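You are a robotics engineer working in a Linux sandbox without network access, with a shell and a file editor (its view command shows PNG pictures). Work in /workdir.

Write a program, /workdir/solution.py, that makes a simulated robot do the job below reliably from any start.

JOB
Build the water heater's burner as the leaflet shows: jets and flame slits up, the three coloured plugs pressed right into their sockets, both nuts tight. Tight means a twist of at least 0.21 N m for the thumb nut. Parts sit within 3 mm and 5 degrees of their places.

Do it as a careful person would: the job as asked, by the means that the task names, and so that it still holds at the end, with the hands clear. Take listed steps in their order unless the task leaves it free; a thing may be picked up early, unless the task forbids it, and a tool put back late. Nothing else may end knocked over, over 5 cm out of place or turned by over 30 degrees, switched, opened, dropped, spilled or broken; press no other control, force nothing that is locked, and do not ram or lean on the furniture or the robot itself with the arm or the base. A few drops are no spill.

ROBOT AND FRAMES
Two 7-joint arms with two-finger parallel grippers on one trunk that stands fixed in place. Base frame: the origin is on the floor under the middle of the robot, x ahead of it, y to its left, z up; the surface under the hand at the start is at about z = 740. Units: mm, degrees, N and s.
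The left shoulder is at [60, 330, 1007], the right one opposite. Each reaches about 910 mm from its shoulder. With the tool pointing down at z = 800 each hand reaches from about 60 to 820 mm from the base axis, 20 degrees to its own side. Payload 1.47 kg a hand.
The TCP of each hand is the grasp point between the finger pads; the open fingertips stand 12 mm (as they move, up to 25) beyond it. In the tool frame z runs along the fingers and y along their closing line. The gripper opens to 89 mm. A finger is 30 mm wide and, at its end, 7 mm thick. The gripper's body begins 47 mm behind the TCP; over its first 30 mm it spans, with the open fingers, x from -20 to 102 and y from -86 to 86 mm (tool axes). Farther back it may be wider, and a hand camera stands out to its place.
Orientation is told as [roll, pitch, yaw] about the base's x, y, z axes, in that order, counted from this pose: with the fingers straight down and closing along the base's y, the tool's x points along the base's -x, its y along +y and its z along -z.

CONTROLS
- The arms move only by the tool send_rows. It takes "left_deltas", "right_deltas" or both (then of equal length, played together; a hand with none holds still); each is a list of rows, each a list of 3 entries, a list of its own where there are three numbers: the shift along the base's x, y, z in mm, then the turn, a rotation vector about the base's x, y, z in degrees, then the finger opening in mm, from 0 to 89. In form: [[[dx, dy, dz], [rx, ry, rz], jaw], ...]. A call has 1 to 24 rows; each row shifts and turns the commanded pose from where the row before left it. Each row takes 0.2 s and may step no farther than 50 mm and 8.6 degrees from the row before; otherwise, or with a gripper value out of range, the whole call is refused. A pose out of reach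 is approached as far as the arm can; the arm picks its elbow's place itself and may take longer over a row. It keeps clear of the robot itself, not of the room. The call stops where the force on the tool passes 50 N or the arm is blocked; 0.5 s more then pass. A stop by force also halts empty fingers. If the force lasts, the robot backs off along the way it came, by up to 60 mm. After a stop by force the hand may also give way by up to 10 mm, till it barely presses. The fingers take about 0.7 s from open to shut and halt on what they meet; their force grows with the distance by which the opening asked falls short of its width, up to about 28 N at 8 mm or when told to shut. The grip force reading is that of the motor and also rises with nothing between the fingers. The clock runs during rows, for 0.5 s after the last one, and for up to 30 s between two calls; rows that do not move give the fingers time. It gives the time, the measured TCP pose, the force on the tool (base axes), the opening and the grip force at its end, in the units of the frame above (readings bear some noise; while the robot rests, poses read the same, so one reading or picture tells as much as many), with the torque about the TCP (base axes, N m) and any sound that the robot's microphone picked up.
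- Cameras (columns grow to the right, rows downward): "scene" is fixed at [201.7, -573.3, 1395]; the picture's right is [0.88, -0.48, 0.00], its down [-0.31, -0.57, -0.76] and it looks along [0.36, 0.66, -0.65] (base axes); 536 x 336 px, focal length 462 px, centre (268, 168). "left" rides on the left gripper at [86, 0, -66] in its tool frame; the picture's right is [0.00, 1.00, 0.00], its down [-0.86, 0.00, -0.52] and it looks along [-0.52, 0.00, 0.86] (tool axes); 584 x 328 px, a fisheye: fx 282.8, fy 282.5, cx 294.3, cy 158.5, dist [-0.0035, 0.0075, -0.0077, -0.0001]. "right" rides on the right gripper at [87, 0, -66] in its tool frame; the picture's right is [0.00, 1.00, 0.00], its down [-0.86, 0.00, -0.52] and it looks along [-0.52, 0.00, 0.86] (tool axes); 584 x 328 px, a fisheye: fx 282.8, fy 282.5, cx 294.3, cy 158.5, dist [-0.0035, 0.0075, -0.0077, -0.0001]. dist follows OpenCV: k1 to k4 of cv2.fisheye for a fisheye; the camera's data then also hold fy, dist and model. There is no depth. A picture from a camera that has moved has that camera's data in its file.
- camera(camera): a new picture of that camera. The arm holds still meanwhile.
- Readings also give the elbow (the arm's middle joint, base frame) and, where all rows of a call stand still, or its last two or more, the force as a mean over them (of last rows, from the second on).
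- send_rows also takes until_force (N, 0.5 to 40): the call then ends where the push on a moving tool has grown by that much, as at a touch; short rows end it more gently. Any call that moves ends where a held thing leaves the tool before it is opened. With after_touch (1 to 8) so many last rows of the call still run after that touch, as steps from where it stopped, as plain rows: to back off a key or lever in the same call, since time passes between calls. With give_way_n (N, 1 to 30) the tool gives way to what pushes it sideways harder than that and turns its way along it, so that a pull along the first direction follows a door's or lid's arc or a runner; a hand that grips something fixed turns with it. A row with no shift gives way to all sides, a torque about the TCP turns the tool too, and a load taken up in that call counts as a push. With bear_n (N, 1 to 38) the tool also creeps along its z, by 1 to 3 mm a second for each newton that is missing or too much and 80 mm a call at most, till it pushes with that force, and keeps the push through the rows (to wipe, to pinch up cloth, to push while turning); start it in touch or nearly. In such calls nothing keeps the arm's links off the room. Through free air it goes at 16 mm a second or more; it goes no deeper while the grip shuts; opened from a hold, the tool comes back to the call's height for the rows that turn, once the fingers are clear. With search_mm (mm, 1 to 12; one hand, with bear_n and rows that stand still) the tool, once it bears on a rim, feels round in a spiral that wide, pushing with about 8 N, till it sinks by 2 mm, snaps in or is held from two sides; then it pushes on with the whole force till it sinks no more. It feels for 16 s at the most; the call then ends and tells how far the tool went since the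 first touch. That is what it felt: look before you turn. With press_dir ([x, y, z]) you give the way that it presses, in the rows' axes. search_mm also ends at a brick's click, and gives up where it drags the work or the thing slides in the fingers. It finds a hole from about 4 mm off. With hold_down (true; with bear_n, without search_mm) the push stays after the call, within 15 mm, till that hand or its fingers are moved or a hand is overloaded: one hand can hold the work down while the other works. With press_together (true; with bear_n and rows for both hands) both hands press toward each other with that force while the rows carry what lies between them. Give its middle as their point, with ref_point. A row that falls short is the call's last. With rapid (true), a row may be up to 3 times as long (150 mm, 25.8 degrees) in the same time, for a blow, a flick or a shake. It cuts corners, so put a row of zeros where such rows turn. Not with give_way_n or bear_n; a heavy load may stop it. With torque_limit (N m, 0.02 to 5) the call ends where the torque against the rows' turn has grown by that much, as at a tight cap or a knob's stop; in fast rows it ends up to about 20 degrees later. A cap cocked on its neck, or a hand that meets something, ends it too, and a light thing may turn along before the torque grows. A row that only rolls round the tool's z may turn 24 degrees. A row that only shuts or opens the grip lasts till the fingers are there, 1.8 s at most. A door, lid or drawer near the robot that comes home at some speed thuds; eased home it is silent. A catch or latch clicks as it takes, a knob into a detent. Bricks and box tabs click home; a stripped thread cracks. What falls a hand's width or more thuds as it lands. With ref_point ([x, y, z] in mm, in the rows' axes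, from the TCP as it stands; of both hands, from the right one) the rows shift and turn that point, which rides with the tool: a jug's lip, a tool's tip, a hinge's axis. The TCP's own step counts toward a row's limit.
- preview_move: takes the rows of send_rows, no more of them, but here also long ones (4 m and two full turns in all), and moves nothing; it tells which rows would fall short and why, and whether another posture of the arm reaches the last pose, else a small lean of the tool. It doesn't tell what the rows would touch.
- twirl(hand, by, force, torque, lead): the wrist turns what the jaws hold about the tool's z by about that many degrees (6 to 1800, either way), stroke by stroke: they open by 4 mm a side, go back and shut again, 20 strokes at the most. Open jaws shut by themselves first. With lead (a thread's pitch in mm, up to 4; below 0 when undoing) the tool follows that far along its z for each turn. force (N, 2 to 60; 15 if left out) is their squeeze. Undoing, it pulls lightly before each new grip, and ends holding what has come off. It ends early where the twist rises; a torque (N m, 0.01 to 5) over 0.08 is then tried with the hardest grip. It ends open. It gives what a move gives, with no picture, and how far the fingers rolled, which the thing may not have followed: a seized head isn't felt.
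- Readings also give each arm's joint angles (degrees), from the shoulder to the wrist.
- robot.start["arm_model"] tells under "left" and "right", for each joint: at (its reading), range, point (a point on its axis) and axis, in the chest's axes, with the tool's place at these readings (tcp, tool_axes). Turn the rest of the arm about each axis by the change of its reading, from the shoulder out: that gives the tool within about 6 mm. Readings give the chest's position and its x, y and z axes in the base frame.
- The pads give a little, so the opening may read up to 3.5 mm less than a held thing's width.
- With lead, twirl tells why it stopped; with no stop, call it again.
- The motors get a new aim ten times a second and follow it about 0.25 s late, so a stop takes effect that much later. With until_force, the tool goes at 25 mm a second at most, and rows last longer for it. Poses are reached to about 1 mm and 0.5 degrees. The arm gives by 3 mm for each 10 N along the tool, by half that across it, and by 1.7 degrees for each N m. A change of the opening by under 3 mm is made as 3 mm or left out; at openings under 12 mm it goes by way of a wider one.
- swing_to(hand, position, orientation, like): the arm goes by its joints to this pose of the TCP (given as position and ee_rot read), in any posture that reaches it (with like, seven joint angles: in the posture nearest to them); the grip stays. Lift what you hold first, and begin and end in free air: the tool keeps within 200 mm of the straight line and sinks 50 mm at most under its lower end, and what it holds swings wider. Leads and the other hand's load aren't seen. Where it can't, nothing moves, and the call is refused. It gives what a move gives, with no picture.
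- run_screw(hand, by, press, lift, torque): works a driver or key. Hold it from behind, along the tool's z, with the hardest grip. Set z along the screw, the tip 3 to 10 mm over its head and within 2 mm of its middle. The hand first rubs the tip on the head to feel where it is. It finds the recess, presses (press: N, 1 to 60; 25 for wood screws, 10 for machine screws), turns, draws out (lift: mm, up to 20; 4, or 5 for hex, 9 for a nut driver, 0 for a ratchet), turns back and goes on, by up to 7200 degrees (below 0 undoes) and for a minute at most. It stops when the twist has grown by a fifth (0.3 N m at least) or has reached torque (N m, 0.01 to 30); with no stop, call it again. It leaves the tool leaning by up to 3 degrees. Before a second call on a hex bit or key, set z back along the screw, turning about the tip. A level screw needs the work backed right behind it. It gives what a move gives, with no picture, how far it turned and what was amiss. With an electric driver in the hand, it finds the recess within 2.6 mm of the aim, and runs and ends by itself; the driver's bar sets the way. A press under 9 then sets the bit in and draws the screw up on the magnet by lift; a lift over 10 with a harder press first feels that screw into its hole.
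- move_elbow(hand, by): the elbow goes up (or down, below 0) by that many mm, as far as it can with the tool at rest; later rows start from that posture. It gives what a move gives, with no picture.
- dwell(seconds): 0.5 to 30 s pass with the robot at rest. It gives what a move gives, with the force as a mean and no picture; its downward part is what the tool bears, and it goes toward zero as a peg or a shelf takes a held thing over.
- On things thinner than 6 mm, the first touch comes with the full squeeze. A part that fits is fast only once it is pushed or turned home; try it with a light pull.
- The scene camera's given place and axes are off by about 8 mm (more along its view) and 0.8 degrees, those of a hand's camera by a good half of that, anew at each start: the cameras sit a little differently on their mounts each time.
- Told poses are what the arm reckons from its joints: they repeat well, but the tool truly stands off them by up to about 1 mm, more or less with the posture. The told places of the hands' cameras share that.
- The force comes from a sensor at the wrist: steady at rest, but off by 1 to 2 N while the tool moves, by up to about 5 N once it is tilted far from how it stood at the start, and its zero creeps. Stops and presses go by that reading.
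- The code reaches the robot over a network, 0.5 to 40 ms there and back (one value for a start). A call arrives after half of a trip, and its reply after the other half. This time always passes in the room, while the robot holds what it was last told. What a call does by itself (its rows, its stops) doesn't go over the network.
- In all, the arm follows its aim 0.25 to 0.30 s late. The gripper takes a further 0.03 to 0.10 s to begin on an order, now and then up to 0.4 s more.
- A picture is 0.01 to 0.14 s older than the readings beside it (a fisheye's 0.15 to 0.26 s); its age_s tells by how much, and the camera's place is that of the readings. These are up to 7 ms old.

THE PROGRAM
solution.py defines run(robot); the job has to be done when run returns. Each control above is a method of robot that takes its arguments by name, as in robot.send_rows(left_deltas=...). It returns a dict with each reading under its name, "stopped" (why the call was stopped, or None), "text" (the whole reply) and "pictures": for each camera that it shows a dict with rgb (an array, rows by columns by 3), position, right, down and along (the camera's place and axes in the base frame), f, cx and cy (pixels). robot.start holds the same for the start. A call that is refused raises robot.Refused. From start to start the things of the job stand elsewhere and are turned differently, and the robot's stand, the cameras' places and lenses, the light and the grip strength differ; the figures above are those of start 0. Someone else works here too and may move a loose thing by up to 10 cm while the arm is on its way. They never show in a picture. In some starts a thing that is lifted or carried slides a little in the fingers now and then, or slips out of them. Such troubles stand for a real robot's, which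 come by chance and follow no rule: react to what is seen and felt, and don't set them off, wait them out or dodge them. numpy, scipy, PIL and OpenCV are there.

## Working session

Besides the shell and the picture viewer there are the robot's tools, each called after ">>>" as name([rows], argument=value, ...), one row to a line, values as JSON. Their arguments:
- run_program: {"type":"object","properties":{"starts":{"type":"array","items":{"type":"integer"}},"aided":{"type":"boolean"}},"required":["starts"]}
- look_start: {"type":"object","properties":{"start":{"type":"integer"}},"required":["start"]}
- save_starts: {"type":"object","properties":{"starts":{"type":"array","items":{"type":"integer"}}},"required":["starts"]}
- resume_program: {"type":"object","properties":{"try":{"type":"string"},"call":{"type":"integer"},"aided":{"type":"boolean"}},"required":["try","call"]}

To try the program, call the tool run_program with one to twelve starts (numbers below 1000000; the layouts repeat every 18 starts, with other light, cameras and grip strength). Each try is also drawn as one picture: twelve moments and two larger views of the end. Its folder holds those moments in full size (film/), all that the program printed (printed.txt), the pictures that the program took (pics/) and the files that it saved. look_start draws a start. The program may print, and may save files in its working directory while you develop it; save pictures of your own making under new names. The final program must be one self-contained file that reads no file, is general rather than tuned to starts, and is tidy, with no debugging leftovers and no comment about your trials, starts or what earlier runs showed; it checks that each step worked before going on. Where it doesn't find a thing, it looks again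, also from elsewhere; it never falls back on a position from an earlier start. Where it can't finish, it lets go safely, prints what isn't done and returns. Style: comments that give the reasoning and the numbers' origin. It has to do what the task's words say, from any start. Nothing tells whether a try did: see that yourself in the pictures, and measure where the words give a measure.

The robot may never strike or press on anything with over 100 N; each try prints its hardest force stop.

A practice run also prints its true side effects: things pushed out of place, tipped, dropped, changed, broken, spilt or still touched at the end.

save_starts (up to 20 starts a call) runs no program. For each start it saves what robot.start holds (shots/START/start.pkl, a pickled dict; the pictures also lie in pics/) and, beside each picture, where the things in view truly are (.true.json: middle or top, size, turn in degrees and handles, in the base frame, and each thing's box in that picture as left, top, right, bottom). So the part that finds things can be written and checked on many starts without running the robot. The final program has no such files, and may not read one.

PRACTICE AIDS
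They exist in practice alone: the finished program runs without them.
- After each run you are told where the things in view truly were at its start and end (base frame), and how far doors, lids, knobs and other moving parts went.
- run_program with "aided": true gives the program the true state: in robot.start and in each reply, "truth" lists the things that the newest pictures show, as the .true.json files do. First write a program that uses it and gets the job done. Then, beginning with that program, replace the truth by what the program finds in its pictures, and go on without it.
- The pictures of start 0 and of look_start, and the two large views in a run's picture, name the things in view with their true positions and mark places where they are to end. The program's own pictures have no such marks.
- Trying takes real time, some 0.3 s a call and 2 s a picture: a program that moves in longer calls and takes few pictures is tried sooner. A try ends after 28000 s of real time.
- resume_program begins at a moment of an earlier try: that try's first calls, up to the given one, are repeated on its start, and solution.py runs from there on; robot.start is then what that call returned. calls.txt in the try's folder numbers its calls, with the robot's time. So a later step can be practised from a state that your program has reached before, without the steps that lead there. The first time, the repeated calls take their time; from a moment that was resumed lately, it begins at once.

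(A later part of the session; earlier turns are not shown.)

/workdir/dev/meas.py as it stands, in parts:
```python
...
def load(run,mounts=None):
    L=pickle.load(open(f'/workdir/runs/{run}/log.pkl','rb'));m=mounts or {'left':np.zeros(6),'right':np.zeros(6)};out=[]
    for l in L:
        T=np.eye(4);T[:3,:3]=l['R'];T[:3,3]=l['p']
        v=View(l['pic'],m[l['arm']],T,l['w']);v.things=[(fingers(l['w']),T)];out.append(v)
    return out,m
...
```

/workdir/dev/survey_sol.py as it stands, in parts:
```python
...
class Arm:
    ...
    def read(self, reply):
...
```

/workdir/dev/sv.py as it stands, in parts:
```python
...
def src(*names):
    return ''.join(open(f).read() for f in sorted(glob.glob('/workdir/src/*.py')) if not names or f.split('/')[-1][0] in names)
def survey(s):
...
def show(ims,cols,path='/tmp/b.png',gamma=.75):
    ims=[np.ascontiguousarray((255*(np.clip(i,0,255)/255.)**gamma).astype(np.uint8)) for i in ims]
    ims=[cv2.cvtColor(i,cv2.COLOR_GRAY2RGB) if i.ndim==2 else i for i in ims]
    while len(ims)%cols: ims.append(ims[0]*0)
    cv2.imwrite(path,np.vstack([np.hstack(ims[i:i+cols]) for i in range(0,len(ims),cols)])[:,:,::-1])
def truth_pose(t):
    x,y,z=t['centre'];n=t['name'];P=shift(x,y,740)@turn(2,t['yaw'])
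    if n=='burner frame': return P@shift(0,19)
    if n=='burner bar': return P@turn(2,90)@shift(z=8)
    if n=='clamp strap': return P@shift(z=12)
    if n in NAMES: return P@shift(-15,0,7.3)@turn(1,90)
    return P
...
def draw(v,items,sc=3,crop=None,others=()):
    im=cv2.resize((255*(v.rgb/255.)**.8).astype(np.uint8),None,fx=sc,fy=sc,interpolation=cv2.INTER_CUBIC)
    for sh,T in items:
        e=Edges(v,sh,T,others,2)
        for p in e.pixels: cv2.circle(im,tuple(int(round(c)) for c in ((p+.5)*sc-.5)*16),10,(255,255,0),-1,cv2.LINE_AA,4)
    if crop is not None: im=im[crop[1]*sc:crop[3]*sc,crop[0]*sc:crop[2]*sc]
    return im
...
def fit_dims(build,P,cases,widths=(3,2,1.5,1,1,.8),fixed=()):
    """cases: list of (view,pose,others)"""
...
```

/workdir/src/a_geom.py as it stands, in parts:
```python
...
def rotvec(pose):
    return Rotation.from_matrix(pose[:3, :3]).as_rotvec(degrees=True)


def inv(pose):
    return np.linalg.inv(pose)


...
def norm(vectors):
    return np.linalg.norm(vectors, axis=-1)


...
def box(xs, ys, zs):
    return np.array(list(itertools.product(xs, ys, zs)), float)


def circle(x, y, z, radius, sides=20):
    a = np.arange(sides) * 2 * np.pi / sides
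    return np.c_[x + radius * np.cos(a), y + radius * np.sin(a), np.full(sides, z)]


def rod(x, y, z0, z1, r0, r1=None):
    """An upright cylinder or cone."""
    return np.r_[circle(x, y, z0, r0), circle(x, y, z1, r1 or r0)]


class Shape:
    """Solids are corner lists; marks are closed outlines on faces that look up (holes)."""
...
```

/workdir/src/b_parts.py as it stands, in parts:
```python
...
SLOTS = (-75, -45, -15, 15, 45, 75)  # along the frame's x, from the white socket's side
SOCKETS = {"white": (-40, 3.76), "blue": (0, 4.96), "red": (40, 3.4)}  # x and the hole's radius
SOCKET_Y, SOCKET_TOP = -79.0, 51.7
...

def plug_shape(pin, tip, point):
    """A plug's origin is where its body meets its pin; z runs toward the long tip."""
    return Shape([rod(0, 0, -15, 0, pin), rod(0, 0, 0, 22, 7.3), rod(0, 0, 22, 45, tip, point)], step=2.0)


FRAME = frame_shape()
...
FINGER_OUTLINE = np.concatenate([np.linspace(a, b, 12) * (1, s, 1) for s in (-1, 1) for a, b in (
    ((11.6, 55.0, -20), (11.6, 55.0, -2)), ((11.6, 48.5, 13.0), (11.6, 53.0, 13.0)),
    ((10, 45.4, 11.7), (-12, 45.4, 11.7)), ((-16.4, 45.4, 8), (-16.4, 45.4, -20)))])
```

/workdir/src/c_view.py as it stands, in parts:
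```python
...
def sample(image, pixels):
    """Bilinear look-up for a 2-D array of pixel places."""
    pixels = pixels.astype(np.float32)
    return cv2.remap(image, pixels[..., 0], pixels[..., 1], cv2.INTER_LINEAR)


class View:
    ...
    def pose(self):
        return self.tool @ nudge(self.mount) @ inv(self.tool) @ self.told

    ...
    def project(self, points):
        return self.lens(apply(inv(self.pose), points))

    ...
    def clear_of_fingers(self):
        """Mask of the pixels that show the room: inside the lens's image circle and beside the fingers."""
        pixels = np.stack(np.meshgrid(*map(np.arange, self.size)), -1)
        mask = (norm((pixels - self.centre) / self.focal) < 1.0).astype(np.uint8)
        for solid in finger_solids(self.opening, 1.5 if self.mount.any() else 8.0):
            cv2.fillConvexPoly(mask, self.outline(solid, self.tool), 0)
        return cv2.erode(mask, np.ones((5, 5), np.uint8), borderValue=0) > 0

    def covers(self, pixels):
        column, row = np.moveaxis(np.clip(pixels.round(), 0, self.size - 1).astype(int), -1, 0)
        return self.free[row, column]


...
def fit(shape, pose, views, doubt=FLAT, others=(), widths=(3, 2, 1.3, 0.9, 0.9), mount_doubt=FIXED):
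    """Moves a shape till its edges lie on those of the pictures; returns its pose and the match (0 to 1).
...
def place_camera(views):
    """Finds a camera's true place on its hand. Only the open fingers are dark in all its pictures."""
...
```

```bash
cd /workdir && export OPENBLAS_NUM_THREADS=1 && cat > /tmp/t2.py <<'E'
exec(open('dev/sv.py').read());exec(src('a','b','c'))
cal=pickle.load(open('/tmp/cal.pkl','rb'))
def build(P):
    g=type('o',(),P)
    solids = [box((-g.bx, g.bx), (-g.by, g.by), (0, g.bz)), box((-g.sx, g.sx), (g.sy0, g.sy1), (0, g.sz))]
    cuts = [-g.wx] + [x + side * g.sl for x in SLOTS for side in (-1, 1)] + [g.wx]
    for s in (-1, 1):
        solids += [np.r_[box((-g.wx, g.wx), (s * g.wy0, s * g.wy1), (g.bz, g.wz-g.wbz)), box((-g.wx, g.wx), (s * (g.wy0+g.wby), s * g.wy1), (g.wz,))],
                   box((-g.wx, g.wx), (s * g.cy0, s * g.cy1), (g.bz, g.cz)),
                   box((s * g.px0, s * g.px1), (-g.py, g.py), (g.bz, g.pz)),
                   rod(s * g.stx, 0, g.pz, g.stz, g.str),
                   box((s * g.ex, s * g.kx1), (-g.ky0, g.ky0), (g.bz, g.kz))]
        solids += [box((s * g.kx0, s * g.kx1), (t * g.ky0, t * g.ky1), (g.bz, g.kz)) for t in (-1, 1)]
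        for a, b in zip(cuts[::2], cuts[1::2]):
            tip = a + g.chx * (a > -90), b - g.chx * (b < 90)
            solids.append(np.r_[box((a, b), (s * g.cy0, s * g.cy1), (g.cz, g.tz-g.chz)), box(tip, (s * g.cy0, s * g.cy1), (g.tz,))])
    solids += [rod(x*g.sp, g.soy, g.sz, g.soz, g.sor) for x in (-1,0,1)]
    return Shape(solids, [circle(x*g.sp, g.soy, g.soz, h, 12) for x,h in ((-1,g.h0),(0,g.h1),(1,g.h2))], 4.0)
P=dict(bx=125,by=58.6,bz=3.3,sx=55.6,sy0=-94,sy1=-62,sz=34.6,wx=97.7,sl=6.4,wy0=55.4,wy1=58.7,wz=48,wbz=3.7,wby=1.9,cy0=38.4,cy1=41.7,cz=31.8,px0=105.4,px1=121,py=11.5,pz=86.5,stx=112.6,stz=106.5,str=3,ex=95.7,kx0=72.2,kx1=97.5,ky0=9.45,ky1=12,kz=15.6,chx=2.8,chz=5.2,tz=52,sp=40,soy=-79,soz=51.7,sor=10.66,h0=3.76,h1=4.96,h2=3.4)
cases=[]
for s in range(18):
    V,m,T=survey(s)
    for a in m: m[a][:]=cal[s,a][0]+[.4,0,0,0,-.13,0]
    for v in V[18+s%2::2]:
        v.free=v.clear_of_fingers();cases.append([v,cal[s,v.arm][1],()]);v.rgb=v.rgb.copy()
    del V
for it in range(3):
    sh=build(P);Q=[];D=[]
    for c in cases:
        p,q=fit(sh,c[1],[c[0]],(1,1,.7,.15,.15,.3),widths=(1.5,1,1));D.append(np.r_[p[2,3]-740,rotvec(p@inv(c[1]))]);c[1]=p;Q.append(q)
    print(np.mean(Q),np.mean(D,0),np.std(D,0))
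    P=fit_dims(build,P,cases,widths=(1.5,1,.8))
sh=build(P)
show([draw(c[0],[(sh,c[1])],3,(100,0,500,270)) for c in (cases[3],cases[42])],1,gamma=.8)
E
python3 /tmp/t2.py
```

```text
0.6291766343734895 [ 0.09  0.   -0.03  0.  ] [0.53 0.09 0.1  0.04]
{'bx': 125.14, 'by': 58.62, 'bz': 3.27, 'sx': 55.62, 'sy0': -93.97, 'sy1': -59.46, 'sz': 33.86, 'wx': 97.72, 'sl': 6.37, 'wy0': 55.57, 'wy1': 58.88, 'wz': 48.08, 'wbz': 5.05, 'wby': 1.65, 'cy0': 38.44, 'cy1': 41.67, 'cz': 31.63, 'px0': 105.36, 'px1': 120.85, 'py': 11.62, 'pz': 86.64, 'stx': 112.75, 'stz': 106.41, 'str': 2.99, 'ex': 97.46, 'kx0': 72.01, 'kx1': 97.5, 'ky0': 9.49, 'ky1': 11.39, 'kz': 15.57, 'chx': 2.82, 'chz': 5.55, 'tz': 52.13, 'sp': 39.99, 'soy': -78.98, 'soz': 51.84, 'sor': 10.69, 'h0': 3.93, 'h1': 5.2, 'h2': 3.58} med 0.29
0.6598481289328026 [ 0.07  0.   -0.01  0.  ] [0.57 0.05 0.06 0.01]
{'bx': 125.18, 'by': 58.64, 'bz': 3.25, 'sx': 55.66, 'sy0': -94.01, 'sy1': -59.21, 'sz': 33.59, 'wx': 97.71, 'sl': 6.36, 'wy0': 55.57, 'wy1': 58.91, 'wz': 48.1, 'wbz': 5.2, 'wby': 1.64, 'cy0': 38.44, 'cy1': 41.67, 'cz': 31.62, 'px0': 105.36, 'px1': 120.86, 'py': 11.63, 'pz': 86.67, 'stx': 112.78, 'stz': 106.38, 'str': 3.0, 'ex': 97.44, 'kx0': 71.95, 'kx1': 97.45, 'ky0': 9.5, 'ky1': 11.39, 'kz': 15.64, 'chx': 2.82, 'chz': 5.56, 'tz': 52.15, 'sp': 39.99, 'soy': -78.97, 'soz': 51.85, 'sor': 10.69, 'h0': 3.93, 'h1': 5.21, 'h2': 3.59} med 0.28
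0.6604824529273002 [0.06 0.   0.   0.  ] [0.57 0.03 0.03 0.  ]
{'bx': 125.18, 'by': 58.63, 'bz': 3.27, 'sx': 55.67, 'sy0': -94.01, 'sy1': -59.2, 'sz': 33.55, 'wx': 97.71, 'sl': 6.36, 'wy0': 55.57, 'wy1': 58.91, 'wz': 48.11, 'wbz': 5.21, 'wby': 1.64, 'cy0': 38.43, 'cy1': 41.67, 'cz': 31.62, 'px0': 105.36, 'px1': 120.86, 'py': 11.63, 'pz': 86.68, 'stx': 112.8, 'stz': 106.37, 'str': 3.01, 'ex': 97.42, 'kx0': 71.95, 'kx1': 97.46, 'ky0': 9.51, 'ky1': 11.38, 'kz': 15.69, 'chx': 2.82, 'chz': 5.55, 'tz': 52.16, 'sp': 40.0, 'soy': -78.97, 'soz': 51.84, 'sor': 10.69, 'h0': 3.93, 'h1': 5.21, 'h2': 3.59} med 0.27
```

View /tmp/b.png

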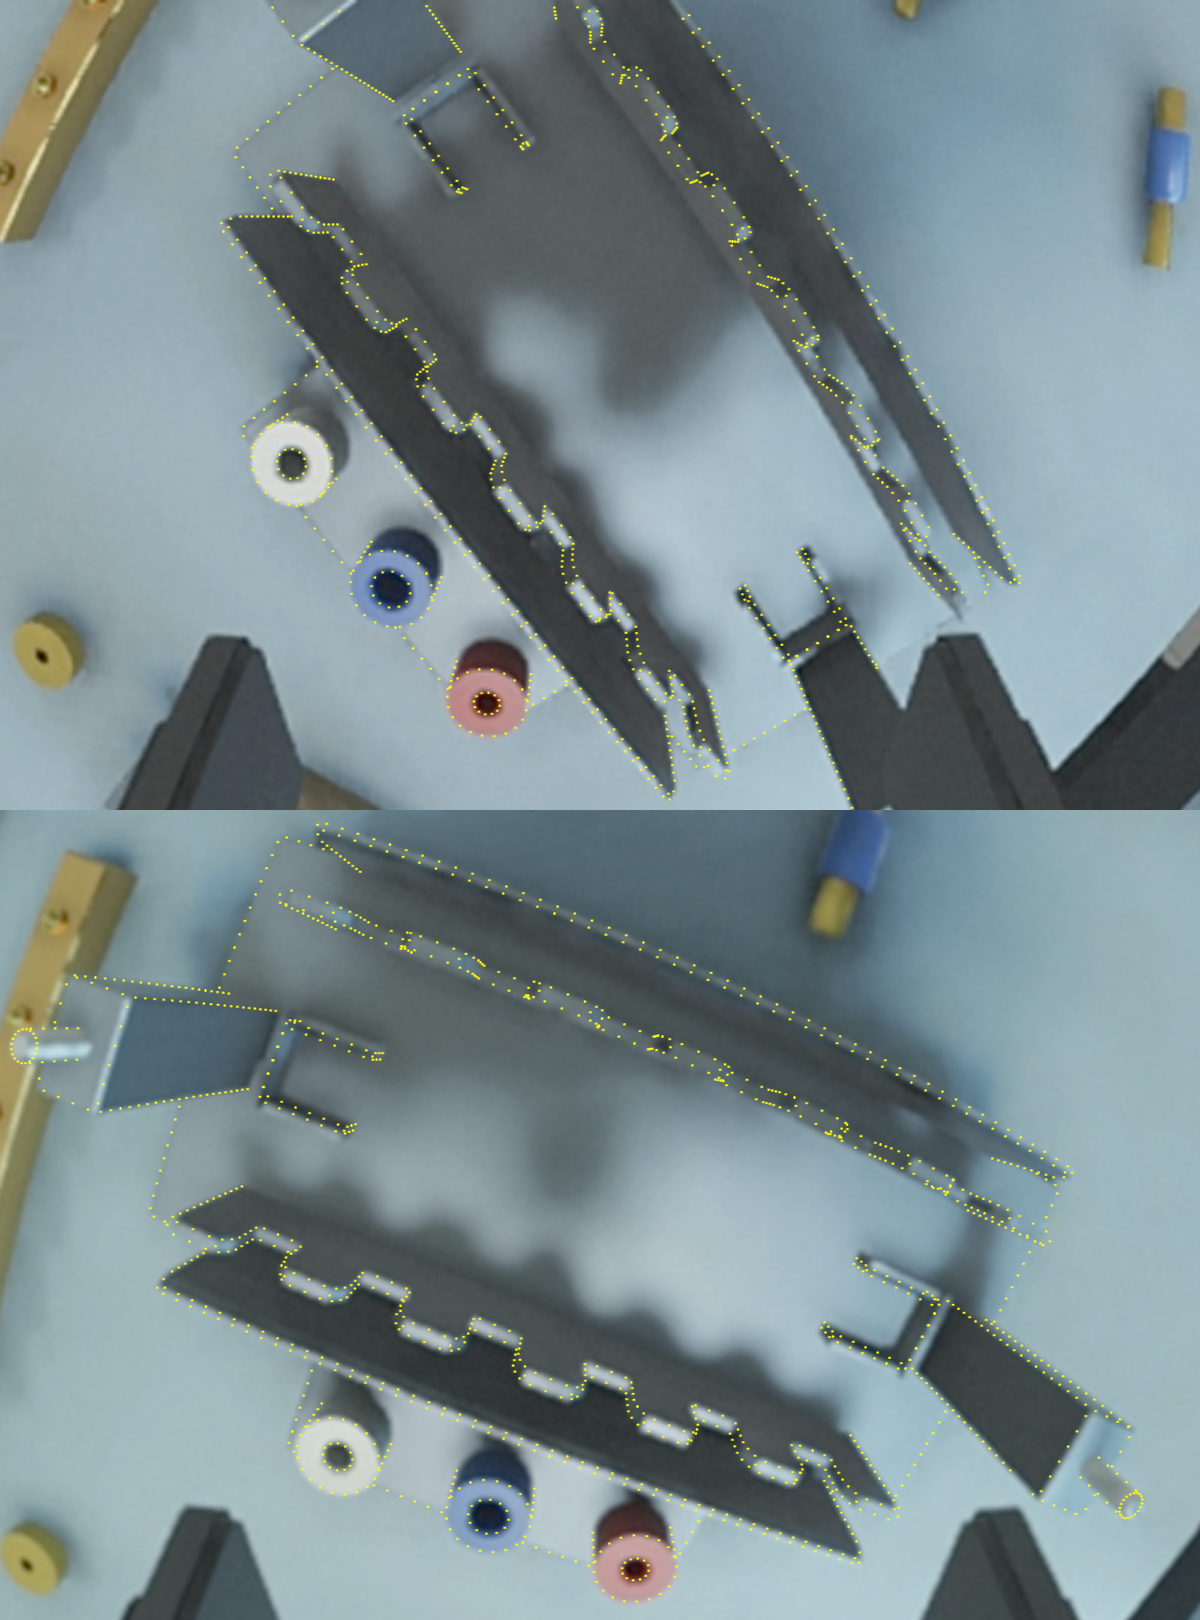

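```bash
cd /workdir && export OPENBLAS_NUM_THREADS=1 && python3 - <<'E'
s=open('/workdir/src/b_parts.py').read()
a=s.index('SOCKETS = ');b=s.index('def plug_shape')
s=s[:a]+'''SOCKETS = {"white": (-40, 3.9), "blue": (0, 5.2), "red": (40, 3.6)}  # x and the hole's radius
SOCKET_Y, SOCKET_TOP = -79.0, 51.8
STUD_X, STUD_TOP, POST_TOP = 112.8, 106.4, 86.7
FLOOR, SLOT_BOTTOM = 3.2, 31.6


def frame_shape():
    solids = [box((-125.1, 125.1), (-58.6, 58.6), (0, FLOOR)), box((-55.6, 55.6), (-94, -58.9), (0, 33.6))]
    cuts = [-97.7] + [x + side * 6.4 for x in SLOTS for side in (-1, 1)] + [97.7]
    for s in (-1, 1):
        wall, comb = (s * 55.6, s * 58.9), (s * 38.4, s * 41.7)
        solids += [np.r_[box((-97.7, 97.7), wall, (FLOOR, 42.9)), box((-97.7, 97.7), (s * 57.2, wall[1]), (48.1,))],
                   box((-97.7, 97.7), comb, (FLOOR, SLOT_BOTTOM)),
                   box((s * 105.4, s * 120.9), (-11.6, 11.6), (FLOOR, POST_TOP)),
                   rod(s * STUD_X, 0, POST_TOP, STUD_TOP, 3),
                   box((s * 95.6, s * 97.5), (-9.5, 9.5), (FLOOR, 15.6))]
        solids += [box((s * 72, s * 97.5), (t * 9.5, t * 11.4), (FLOOR, 15.6)) for t in (-1, 1)]
        for a, b in zip(cuts[::2], cuts[1::2]):  # the combs' teeth, chamfered toward the slots
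            tip = a + 2.8 * (a > -97), b - 2.8 * (b < 97)
            solids.append(np.r_[box((a, b), comb, (SLOT_BOTTOM, 46.6)), box(tip, comb, (52.1,))])
    solids += [rod(x, SOCKET_Y, 33.6, SOCKET_TOP, 10.7) for x, _ in SOCKETS.values()]
    return Shape(solids, [circle(x, SOCKET_Y, SOCKET_TOP, hole, 12) for x, hole in SOCKETS.values()], 4.0)


'''+s[b:]
s=s.replace('''((11.6, 55.0, -20), (11.6, 55.0, -2)), ((11.6, 48.5, 13.0), (11.6, 53.0, 13.0)),
    ((10, 45.4, 11.7), (-12, 45.4, 11.7)), ((-16.4, 45.4, 8), (-16.4, 45.4, -20)))''','''((12, 55.0, -20), (12, 55.0, -2)), ((12, 48.5, 13.1), (12, 53.0, 13.1)),
    ((10, 45.4, 11.8), (-12, 45.4, 11.8)), ((-16, 45.4, 8), (-16, 45.4, -20)))''')
open('/workdir/src/b_parts.py','w').write(s)
E
cat > /tmp/t.py <<'E'
exec(open('dev/sv.py').read());exec(src('a','b','c'))
out={};D=[];Q=[]
for s in range(18):
    V,m,T=survey(s);P0=truth_pose([t for t in T if t['name']=='burner frame'][0])
    for a in m:
        hi=[v for v in V[:18] if v.arm==a];lo=[v for v in V[18:] if v.arm==a]
        place_camera(hi);m0=m[a].copy()
        for v in lo: v.free=v.clear_of_fingers()
        near=sorted(hi,key=lambda v:norm(v.pose[:2,3]-P0[:2,3]))[:5]
        P,q=fit(FRAME,P0,near,widths=(5,4,3,2,1.5))
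        P,q=fit(FRAME,P,near+lo,mount_doubt=(0,0,0,.5,.5,.5),widths=(3,2,1.5,1))
        place_camera(hi)
        P,q=fit(FRAME,P,near+lo,mount_doubt=(0,0,0,.5,.5,.5),widths=(1.5,1))
        m1=m[a].copy();out[s,a]=(m1,P)
        P2,q2=fit(FRAME,P,near+lo,(8,8,0,0,0,4),mount_doubt=(3,3,3,.5,.5,.5),widths=(1.5,1,1));D.append(m[a]-m1);Q.append((q,q2))
        m[a][:]=m1
    print(s,(inv(out[s,'left'][1])@out[s,'right'][1])[:3,3],end=' ')
pickle.dump(out,open('dev/cal.pkl','wb'))
M=np.array([o[0] for o in out.values()]);print('\n',M.mean(0),M.std(0),np.mean(D,0),np.std(D,0),np.mean(Q,0))
E
python3 /tmp/t.py
cat >> dev/sv.py <<'E'
def calibrated(s):
    V,m,T=survey(s);cal=pickle.load(open('/workdir/dev/cal.pkl','rb'))
    for a in m: m[a][:]=cal[s,a][0]
    for v in V: v.free=v.clear_of_fingers()
    return V,m,T,cal[s,'right'][1]
E
cat > /tmp/t.py <<'E'
exec(open('dev/sv.py').read());exec(src('a','b','c'))
V,m,T,F=calibrated(10)
gx,gy=np.meshgrid(np.arange(950,300,-1.5),np.arange(400,-500,-1.5),indexing='ij')
ims=[];E=[]
tab={a:np.median(np.concatenate([v.rgb[v.free][::7] for v in V[:18] if v.arm==a]),0) for a in m};print(tab)
for z in (754,803):
    P=np.stack([gx,gy,gx*0+z],-1);C=[];G=[]
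    for v in V[:18]:
        px=v.project(P);ok=v.covers(px)&(norm(P[...,:2]-v.pose[:2,3])<330)
        c=sample(v.rgb.astype(np.float32),px)/tab[v.arm]*[100,125,140];c[~ok]=np.nan;C.append(c)
        t=sample(v.tone,px);g=np.sqrt(sum(norm(d)**2 for d in np.gradient(t,axis=(0,1))));g[~ok]=np.nan;G.append(g)
    ims.append(np.nan_to_num(np.nanmedian(C,0)));E.append(np.nan_to_num(np.nanpercentile(np.array(G)[:,::1,::1],50,0) if 0 else np.nanmedian(G,0))*3000)
show(ims+E,2)
E
python3 /tmp/t.py 2>&1 | grep -v -i warn
```

```text
0 [0.79 0.82 0.  ] 1 [1.3  0.52 0.  ] 2 [0.08 0.17 0.  ] 3 [0.36 0.14 0.  ] 4 [0.44 1.29 0.  ] 5 [-0.47 -0.74  0.  ] 6 [ 0.11 -0.9   0.  ] 7 [-1.03 -1.13  0.  ] 8 [-0.69 -0.83  0.  ] 9 [-1.08  1.16  0.  ] 10 [-1.06  0.78  0.  ] 11 [-0.76 -1.    0.  ] 12 [0.3  0.91 0.  ] 13 [0.52 0.47 0.  ] 14 [-0.21 -0.24  0.  ] 15 [0.67 0.09 0.  ] 16 [ 0.68 -1.66  0.  ] 17 [-0.53 -0.51  0.  ] 
 [-0.49  0.09  0.59 -0.   -0.09 -0.05] [3.34 2.63 4.92 0.33 0.33 0.28] [ 0.07  0.09 -0.    0.02 -0.01  0.  ] [0.51 0.45 0.57 0.15 0.22 0.1 ] [0.6  0.62]
{'left': array([ 86., 108., 116.]), 'right': array([ 94., 121., 131.])}
```

View /tmp/b.png

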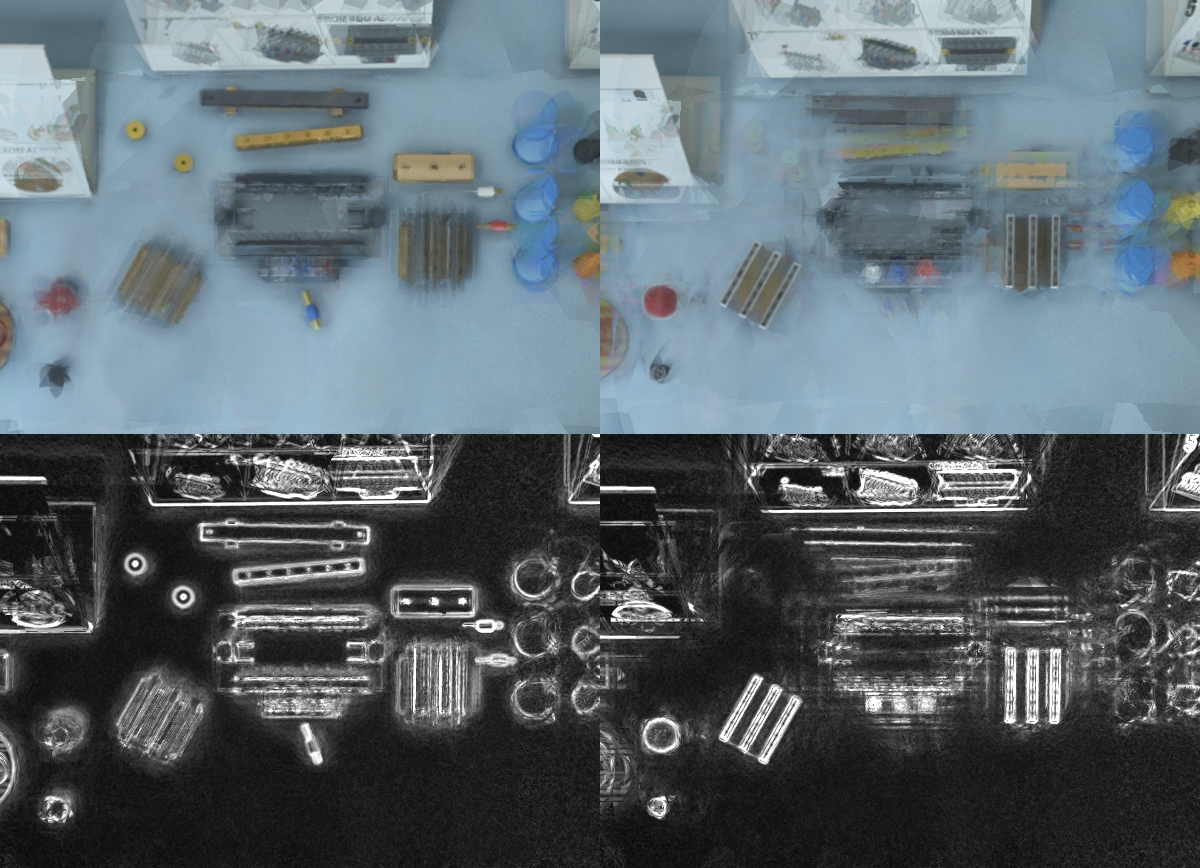

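```bash
cd /workdir && ls . src dev && cat src/a_geom.py src/b_parts.py
```

```text
.:
dev
pics
runs
shots
solution.py
src
start0

dev:
cal.pkl
kin.py
lib0.py
lib1.py
logm.py
meas.py
mont.py
survey_sol.py
sv.py
v0.py

src:
a_geom.py
b_parts.py
c_view.py
f_arm.py
import itertools

import cv2
import numpy as np
from scipy.ndimage import map_coordinates
from scipy.optimize import approx_fprime, least_squares
from scipy.spatial import ConvexHull
from scipy.spatial.transform import Rotation

# ---------------------------------------------------------------------------------------------
# Poses. A pose is a 4 x 4 matrix; lengths are in mm, angles in degrees.
# ---------------------------------------------------------------------------------------------

TABLE = 740.0  # height of the work top, from the task
DOWN = np.diag([-1.0, 1.0, -1.0, 1.0])  # the tool at zero roll, pitch and yaw


def turn(axis, angle):
    """The pose (or stack of poses) of a turn about x, y or z (0, 1, 2)."""
    angle = np.radians(angle)
    i, j = (axis + 1) % 3, (axis + 2) % 3
    pose = np.tile(np.eye(4), np.shape(angle) + (1, 1))
    pose[..., i, i] = pose[..., j, j] = np.cos(angle)
    pose[..., j, i], pose[..., i, j] = np.sin(angle), -np.sin(angle)
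    return pose


def shift(x=0.0, y=0.0, z=0.0):
    pose = np.eye(4)
    pose[:3, 3] = x, y, z
    return pose


def nudge(six):
    """The pose of a shift and a rotation vector."""
    pose = shift(*six[:3])
    pose[:3, :3] = Rotation.from_rotvec(six[3:], degrees=True).as_matrix()
    return pose


def rotvec(pose):
    return Rotation.from_matrix(pose[:3, :3]).as_rotvec(degrees=True)


def inv(pose):
    return np.linalg.inv(pose)


def apply(pose, points):
    return np.asarray(points, float) @ pose[:3, :3].T + pose[:3, 3]


def norm(vectors):
    return np.linalg.norm(vectors, axis=-1)


def heading(vector):
    return np.degrees(np.arctan2(vector[1], vector[0]))


def gap(a, b):
    """Distance and angle between two poses."""
    return norm(a[:3, 3] - b[:3, 3]), norm(rotvec(inv(a) @ b))


# ---------------------------------------------------------------------------------------------
# Shapes: unions of convex solids, with sample points along their edges.
# ---------------------------------------------------------------------------------------------


def box(xs, ys, zs):
    return np.array(list(itertools.product(xs, ys, zs)), float)


def circle(x, y, z, radius, sides=20):
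    a = np.arange(sides) * 2 * np.pi / sides
    return np.c_[x + radius * np.cos(a), y + radius * np.sin(a), np.full(sides, z)]


def rod(x, y, z0, z1, r0, r1=None):
    """An upright cylinder or cone."""
    return np.r_[circle(x, y, z0, r0), circle(x, y, z1, r1 or r0)]


class Shape:
    """Solids are corner lists; marks are closed outlines on faces that look up (holes)."""

    def __init__(self, solids, marks=(), step=3.0):
        self.solids = solids
        planes, edges = [], []
        for index, corners in enumerate(solids):
            hull = ConvexHull(corners)
            planes.append(np.unique(hull.equations.round(5) + 0.0, axis=0))
            for face, others in enumerate(hull.neighbors):
                for k, other in enumerate(others):
                    n1, n2 = hull.equations[[face, other], :3]
                    if face < other and n1 @ n2 < 0.999:
                        a, b = corners[np.delete(hull.simplices[face], k)]
                        edges.append((a, b, n1, n2, n1 @ n2 < 0.8, index))
        up = np.array([0.0, 0.0, 1.0])
        for outline in marks:
            edges += [(a, b, up, up, True, -1) for a, b in zip(outline, np.roll(outline, 1, 0))]
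        self.planes = np.concatenate(planes)
        self.first = np.cumsum([0] + [len(p) for p in planes[:-1]])
        rows = []
        for a, b, n1, n2, sharp, index in edges:
            count = max(1, round(norm(b - a) / step))
            rows += [np.r_[a + (b - a) * (i + 0.5) / count, (b - a) / norm(b - a), n1, n2, sharp, index,
                           norm(b - a) / count] for i in range(count)]
        rows = np.array(rows)
        # Where two solids join there is no edge to be seen.
        depth = np.maximum.reduceat(rows[:, :3] @ self.planes[:, :3].T + self.planes[:, 3], self.first, 1)
        rows = rows[((depth < 0.05).sum(1) < 2) | (rows[:, 13] < 0)]
        self.points, self.tangents, self.n1, self.n2 = (rows[:, i:i + 3] for i in (0, 3, 6, 9))
        self.sharp, self.solid, self.lengths = rows[:, 12] > 0, rows[:, 13].astype(int), rows[:, 14]
        self.corners = np.concatenate(solids)

    def hides(self, points, eye):
        """Which of the points the shape hides from the eye (all in the shape's own axes)."""
        height = points @ self.planes[:, :3].T + self.planes[:, 3]
        rate = (eye - points) @ self.planes[:, :3].T + 1e-9
        at = -height / rate
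        enter = np.maximum.reduceat(np.where(rate < 0, at, 0), self.first, 1)
        leave = np.minimum.reduceat(np.where(rate > 0, at, 1), self.first, 1)
        return (np.maximum(enter, 0) < np.minimum(leave, 1)).any(1)

    def shown(self, eye):
        """Indices of the edge samples that the eye sees: outlines and sharp creases."""
        one = np.sum((eye - self.points) * self.n1, 1) > 0
        two = np.sum((eye - self.points) * self.n2, 1) > 0
        seen = np.flatnonzero((one != two) | (one & two & self.sharp))
        lifted = self.points[seen] + 0.2 * (self.n1[seen] + self.n2[seen])
        return seen[~self.hides(lifted, eye)]


# ---------------------------------------------------------------------------------------------
# The parts, as measured in close pictures. Each has its origin in the middle of its underside.
# ---------------------------------------------------------------------------------------------

SLOTS = (-75, -45, -15, 15, 45, 75)  # along the frame's x, from the white socket's side
SOCKETS = {"white": (-40, 3.9), "blue": (0, 5.2), "red": (40, 3.6)}  # x and the hole's radius
SOCKET_Y, SOCKET_TOP = -79.0, 51.8
STUD_X, STUD_TOP, POST_TOP = 112.8, 106.4, 86.7
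FLOOR, SLOT_BOTTOM = 3.2, 31.6


def frame_shape():
    solids = [box((-125.1, 125.1), (-58.6, 58.6), (0, FLOOR)), box((-55.6, 55.6), (-94, -58.9), (0, 33.6))]
    cuts = [-97.7] + [x + side * 6.4 for x in SLOTS for side in (-1, 1)] + [97.7]
    for s in (-1, 1):
        wall, comb = (s * 55.6, s * 58.9), (s * 38.4, s * 41.7)
        solids += [np.r_[box((-97.7, 97.7), wall, (FLOOR, 42.9)), box((-97.7, 97.7), (s * 57.2, wall[1]), (48.1,))],
                   box((-97.7, 97.7), comb, (FLOOR, SLOT_BOTTOM)),
                   box((s * 105.4, s * 120.9), (-11.6, 11.6), (FLOOR, POST_TOP)),
                   rod(s * STUD_X, 0, POST_TOP, STUD_TOP, 3),
                   box((s * 95.6, s * 97.5), (-9.5, 9.5), (FLOOR, 15.6))]
        solids += [box((s * 72, s * 97.5), (t * 9.5, t * 11.4), (FLOOR, 15.6)) for t in (-1, 1)]
        for a, b in zip(cuts[::2], cuts[1::2]):  # the combs' teeth, chamfered toward the slots
            tip = a + 2.8 * (a > -97), b - 2.8 * (b < 97)
            solids.append(np.r_[box((a, b), comb, (SLOT_BOTTOM, 46.6)), box(tip, comb, (52.1,))])
    solids += [rod(x, SOCKET_Y, 33.6, SOCKET_TOP, 10.7) for x, _ in SOCKETS.values()]
    return Shape(solids, [circle(x, SOCKET_Y, SOCKET_TOP, hole, 12) for x, hole in SOCKETS.values()], 4.0)


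def plug_shape(pin, tip, point):
    """A plug's origin is where its body meets its pin; z runs toward the long tip."""
    return Shape([rod(0, 0, -15, 0, pin), rod(0, 0, 0, 22, 7.3), rod(0, 0, 22, 45, tip, point)], step=2.0)


FRAME = frame_shape()
MANIFOLD = Shape([box((-95, 95), (-9, 9), (0, 20))] + [rod(x, 0, 20, 26, 3) for x in SLOTS])
BAR = Shape([box((-55, 55), (-6, 6), (0, 55))])
STRAP = Shape([box((-125, 125), (-11, 11), (0, 9))], [circle(s * STUD_X, 0, 9, 3.4, 12) for s in (-1, 1)])
NUT = Shape([rod(0, 0, 0, 14, 14)], [circle(0, 0, 14, 3, 12)])
PLUGS = {"white": plug_shape(3.3, 1.0, 1.0), "blue": plug_shape(4.6, 4.5, 3.5), "red": plug_shape(2.9, 2.8, 2.0)}


def fingertip(opening):
    """How far the fingers end beyond the TCP: they swing on links 55 mm long."""
    return np.sqrt(55 ** 2 - ((opening - 19) / 2) ** 2) - 29.7


def finger_solids(opening, grow=0.0):
    tip, half = fingertip(opening), opening / 2
    solids = []
    for s in (-1, 1):
        solids += [box((-15 - grow, 15 + grow), (s * (half - grow), s * (half + 7 + grow)), (tip - 45, tip + grow)),
                   box((-15 - grow, 15 + grow), (s * (half + 3), s * (half + 14 + grow)), (tip - 75, tip - 17 + grow)),
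                   np.r_[box((-15, 15), (s * half, s * (half + 18)), (tip - 40,)),
                         box((-15, 15), (s * half, s * (half + 52)), (tip - 75,))]]
    return solids


# Straight stretches of the outline that the open fingers show to their own camera, in tool axes.
FINGER_OUTLINE = np.concatenate([np.linspace(a, b, 12) * (1, s, 1) for s in (-1, 1) for a, b in (
    ((12, 55.0, -20), (12, 55.0, -2)), ((12, 48.5, 13.1), (12, 53.0, 13.1)),
    ((10, 45.4, 11.8), (-12, 45.4, 11.8)), ((-16, 45.4, 8), (-16, 45.4, -20)))])
```

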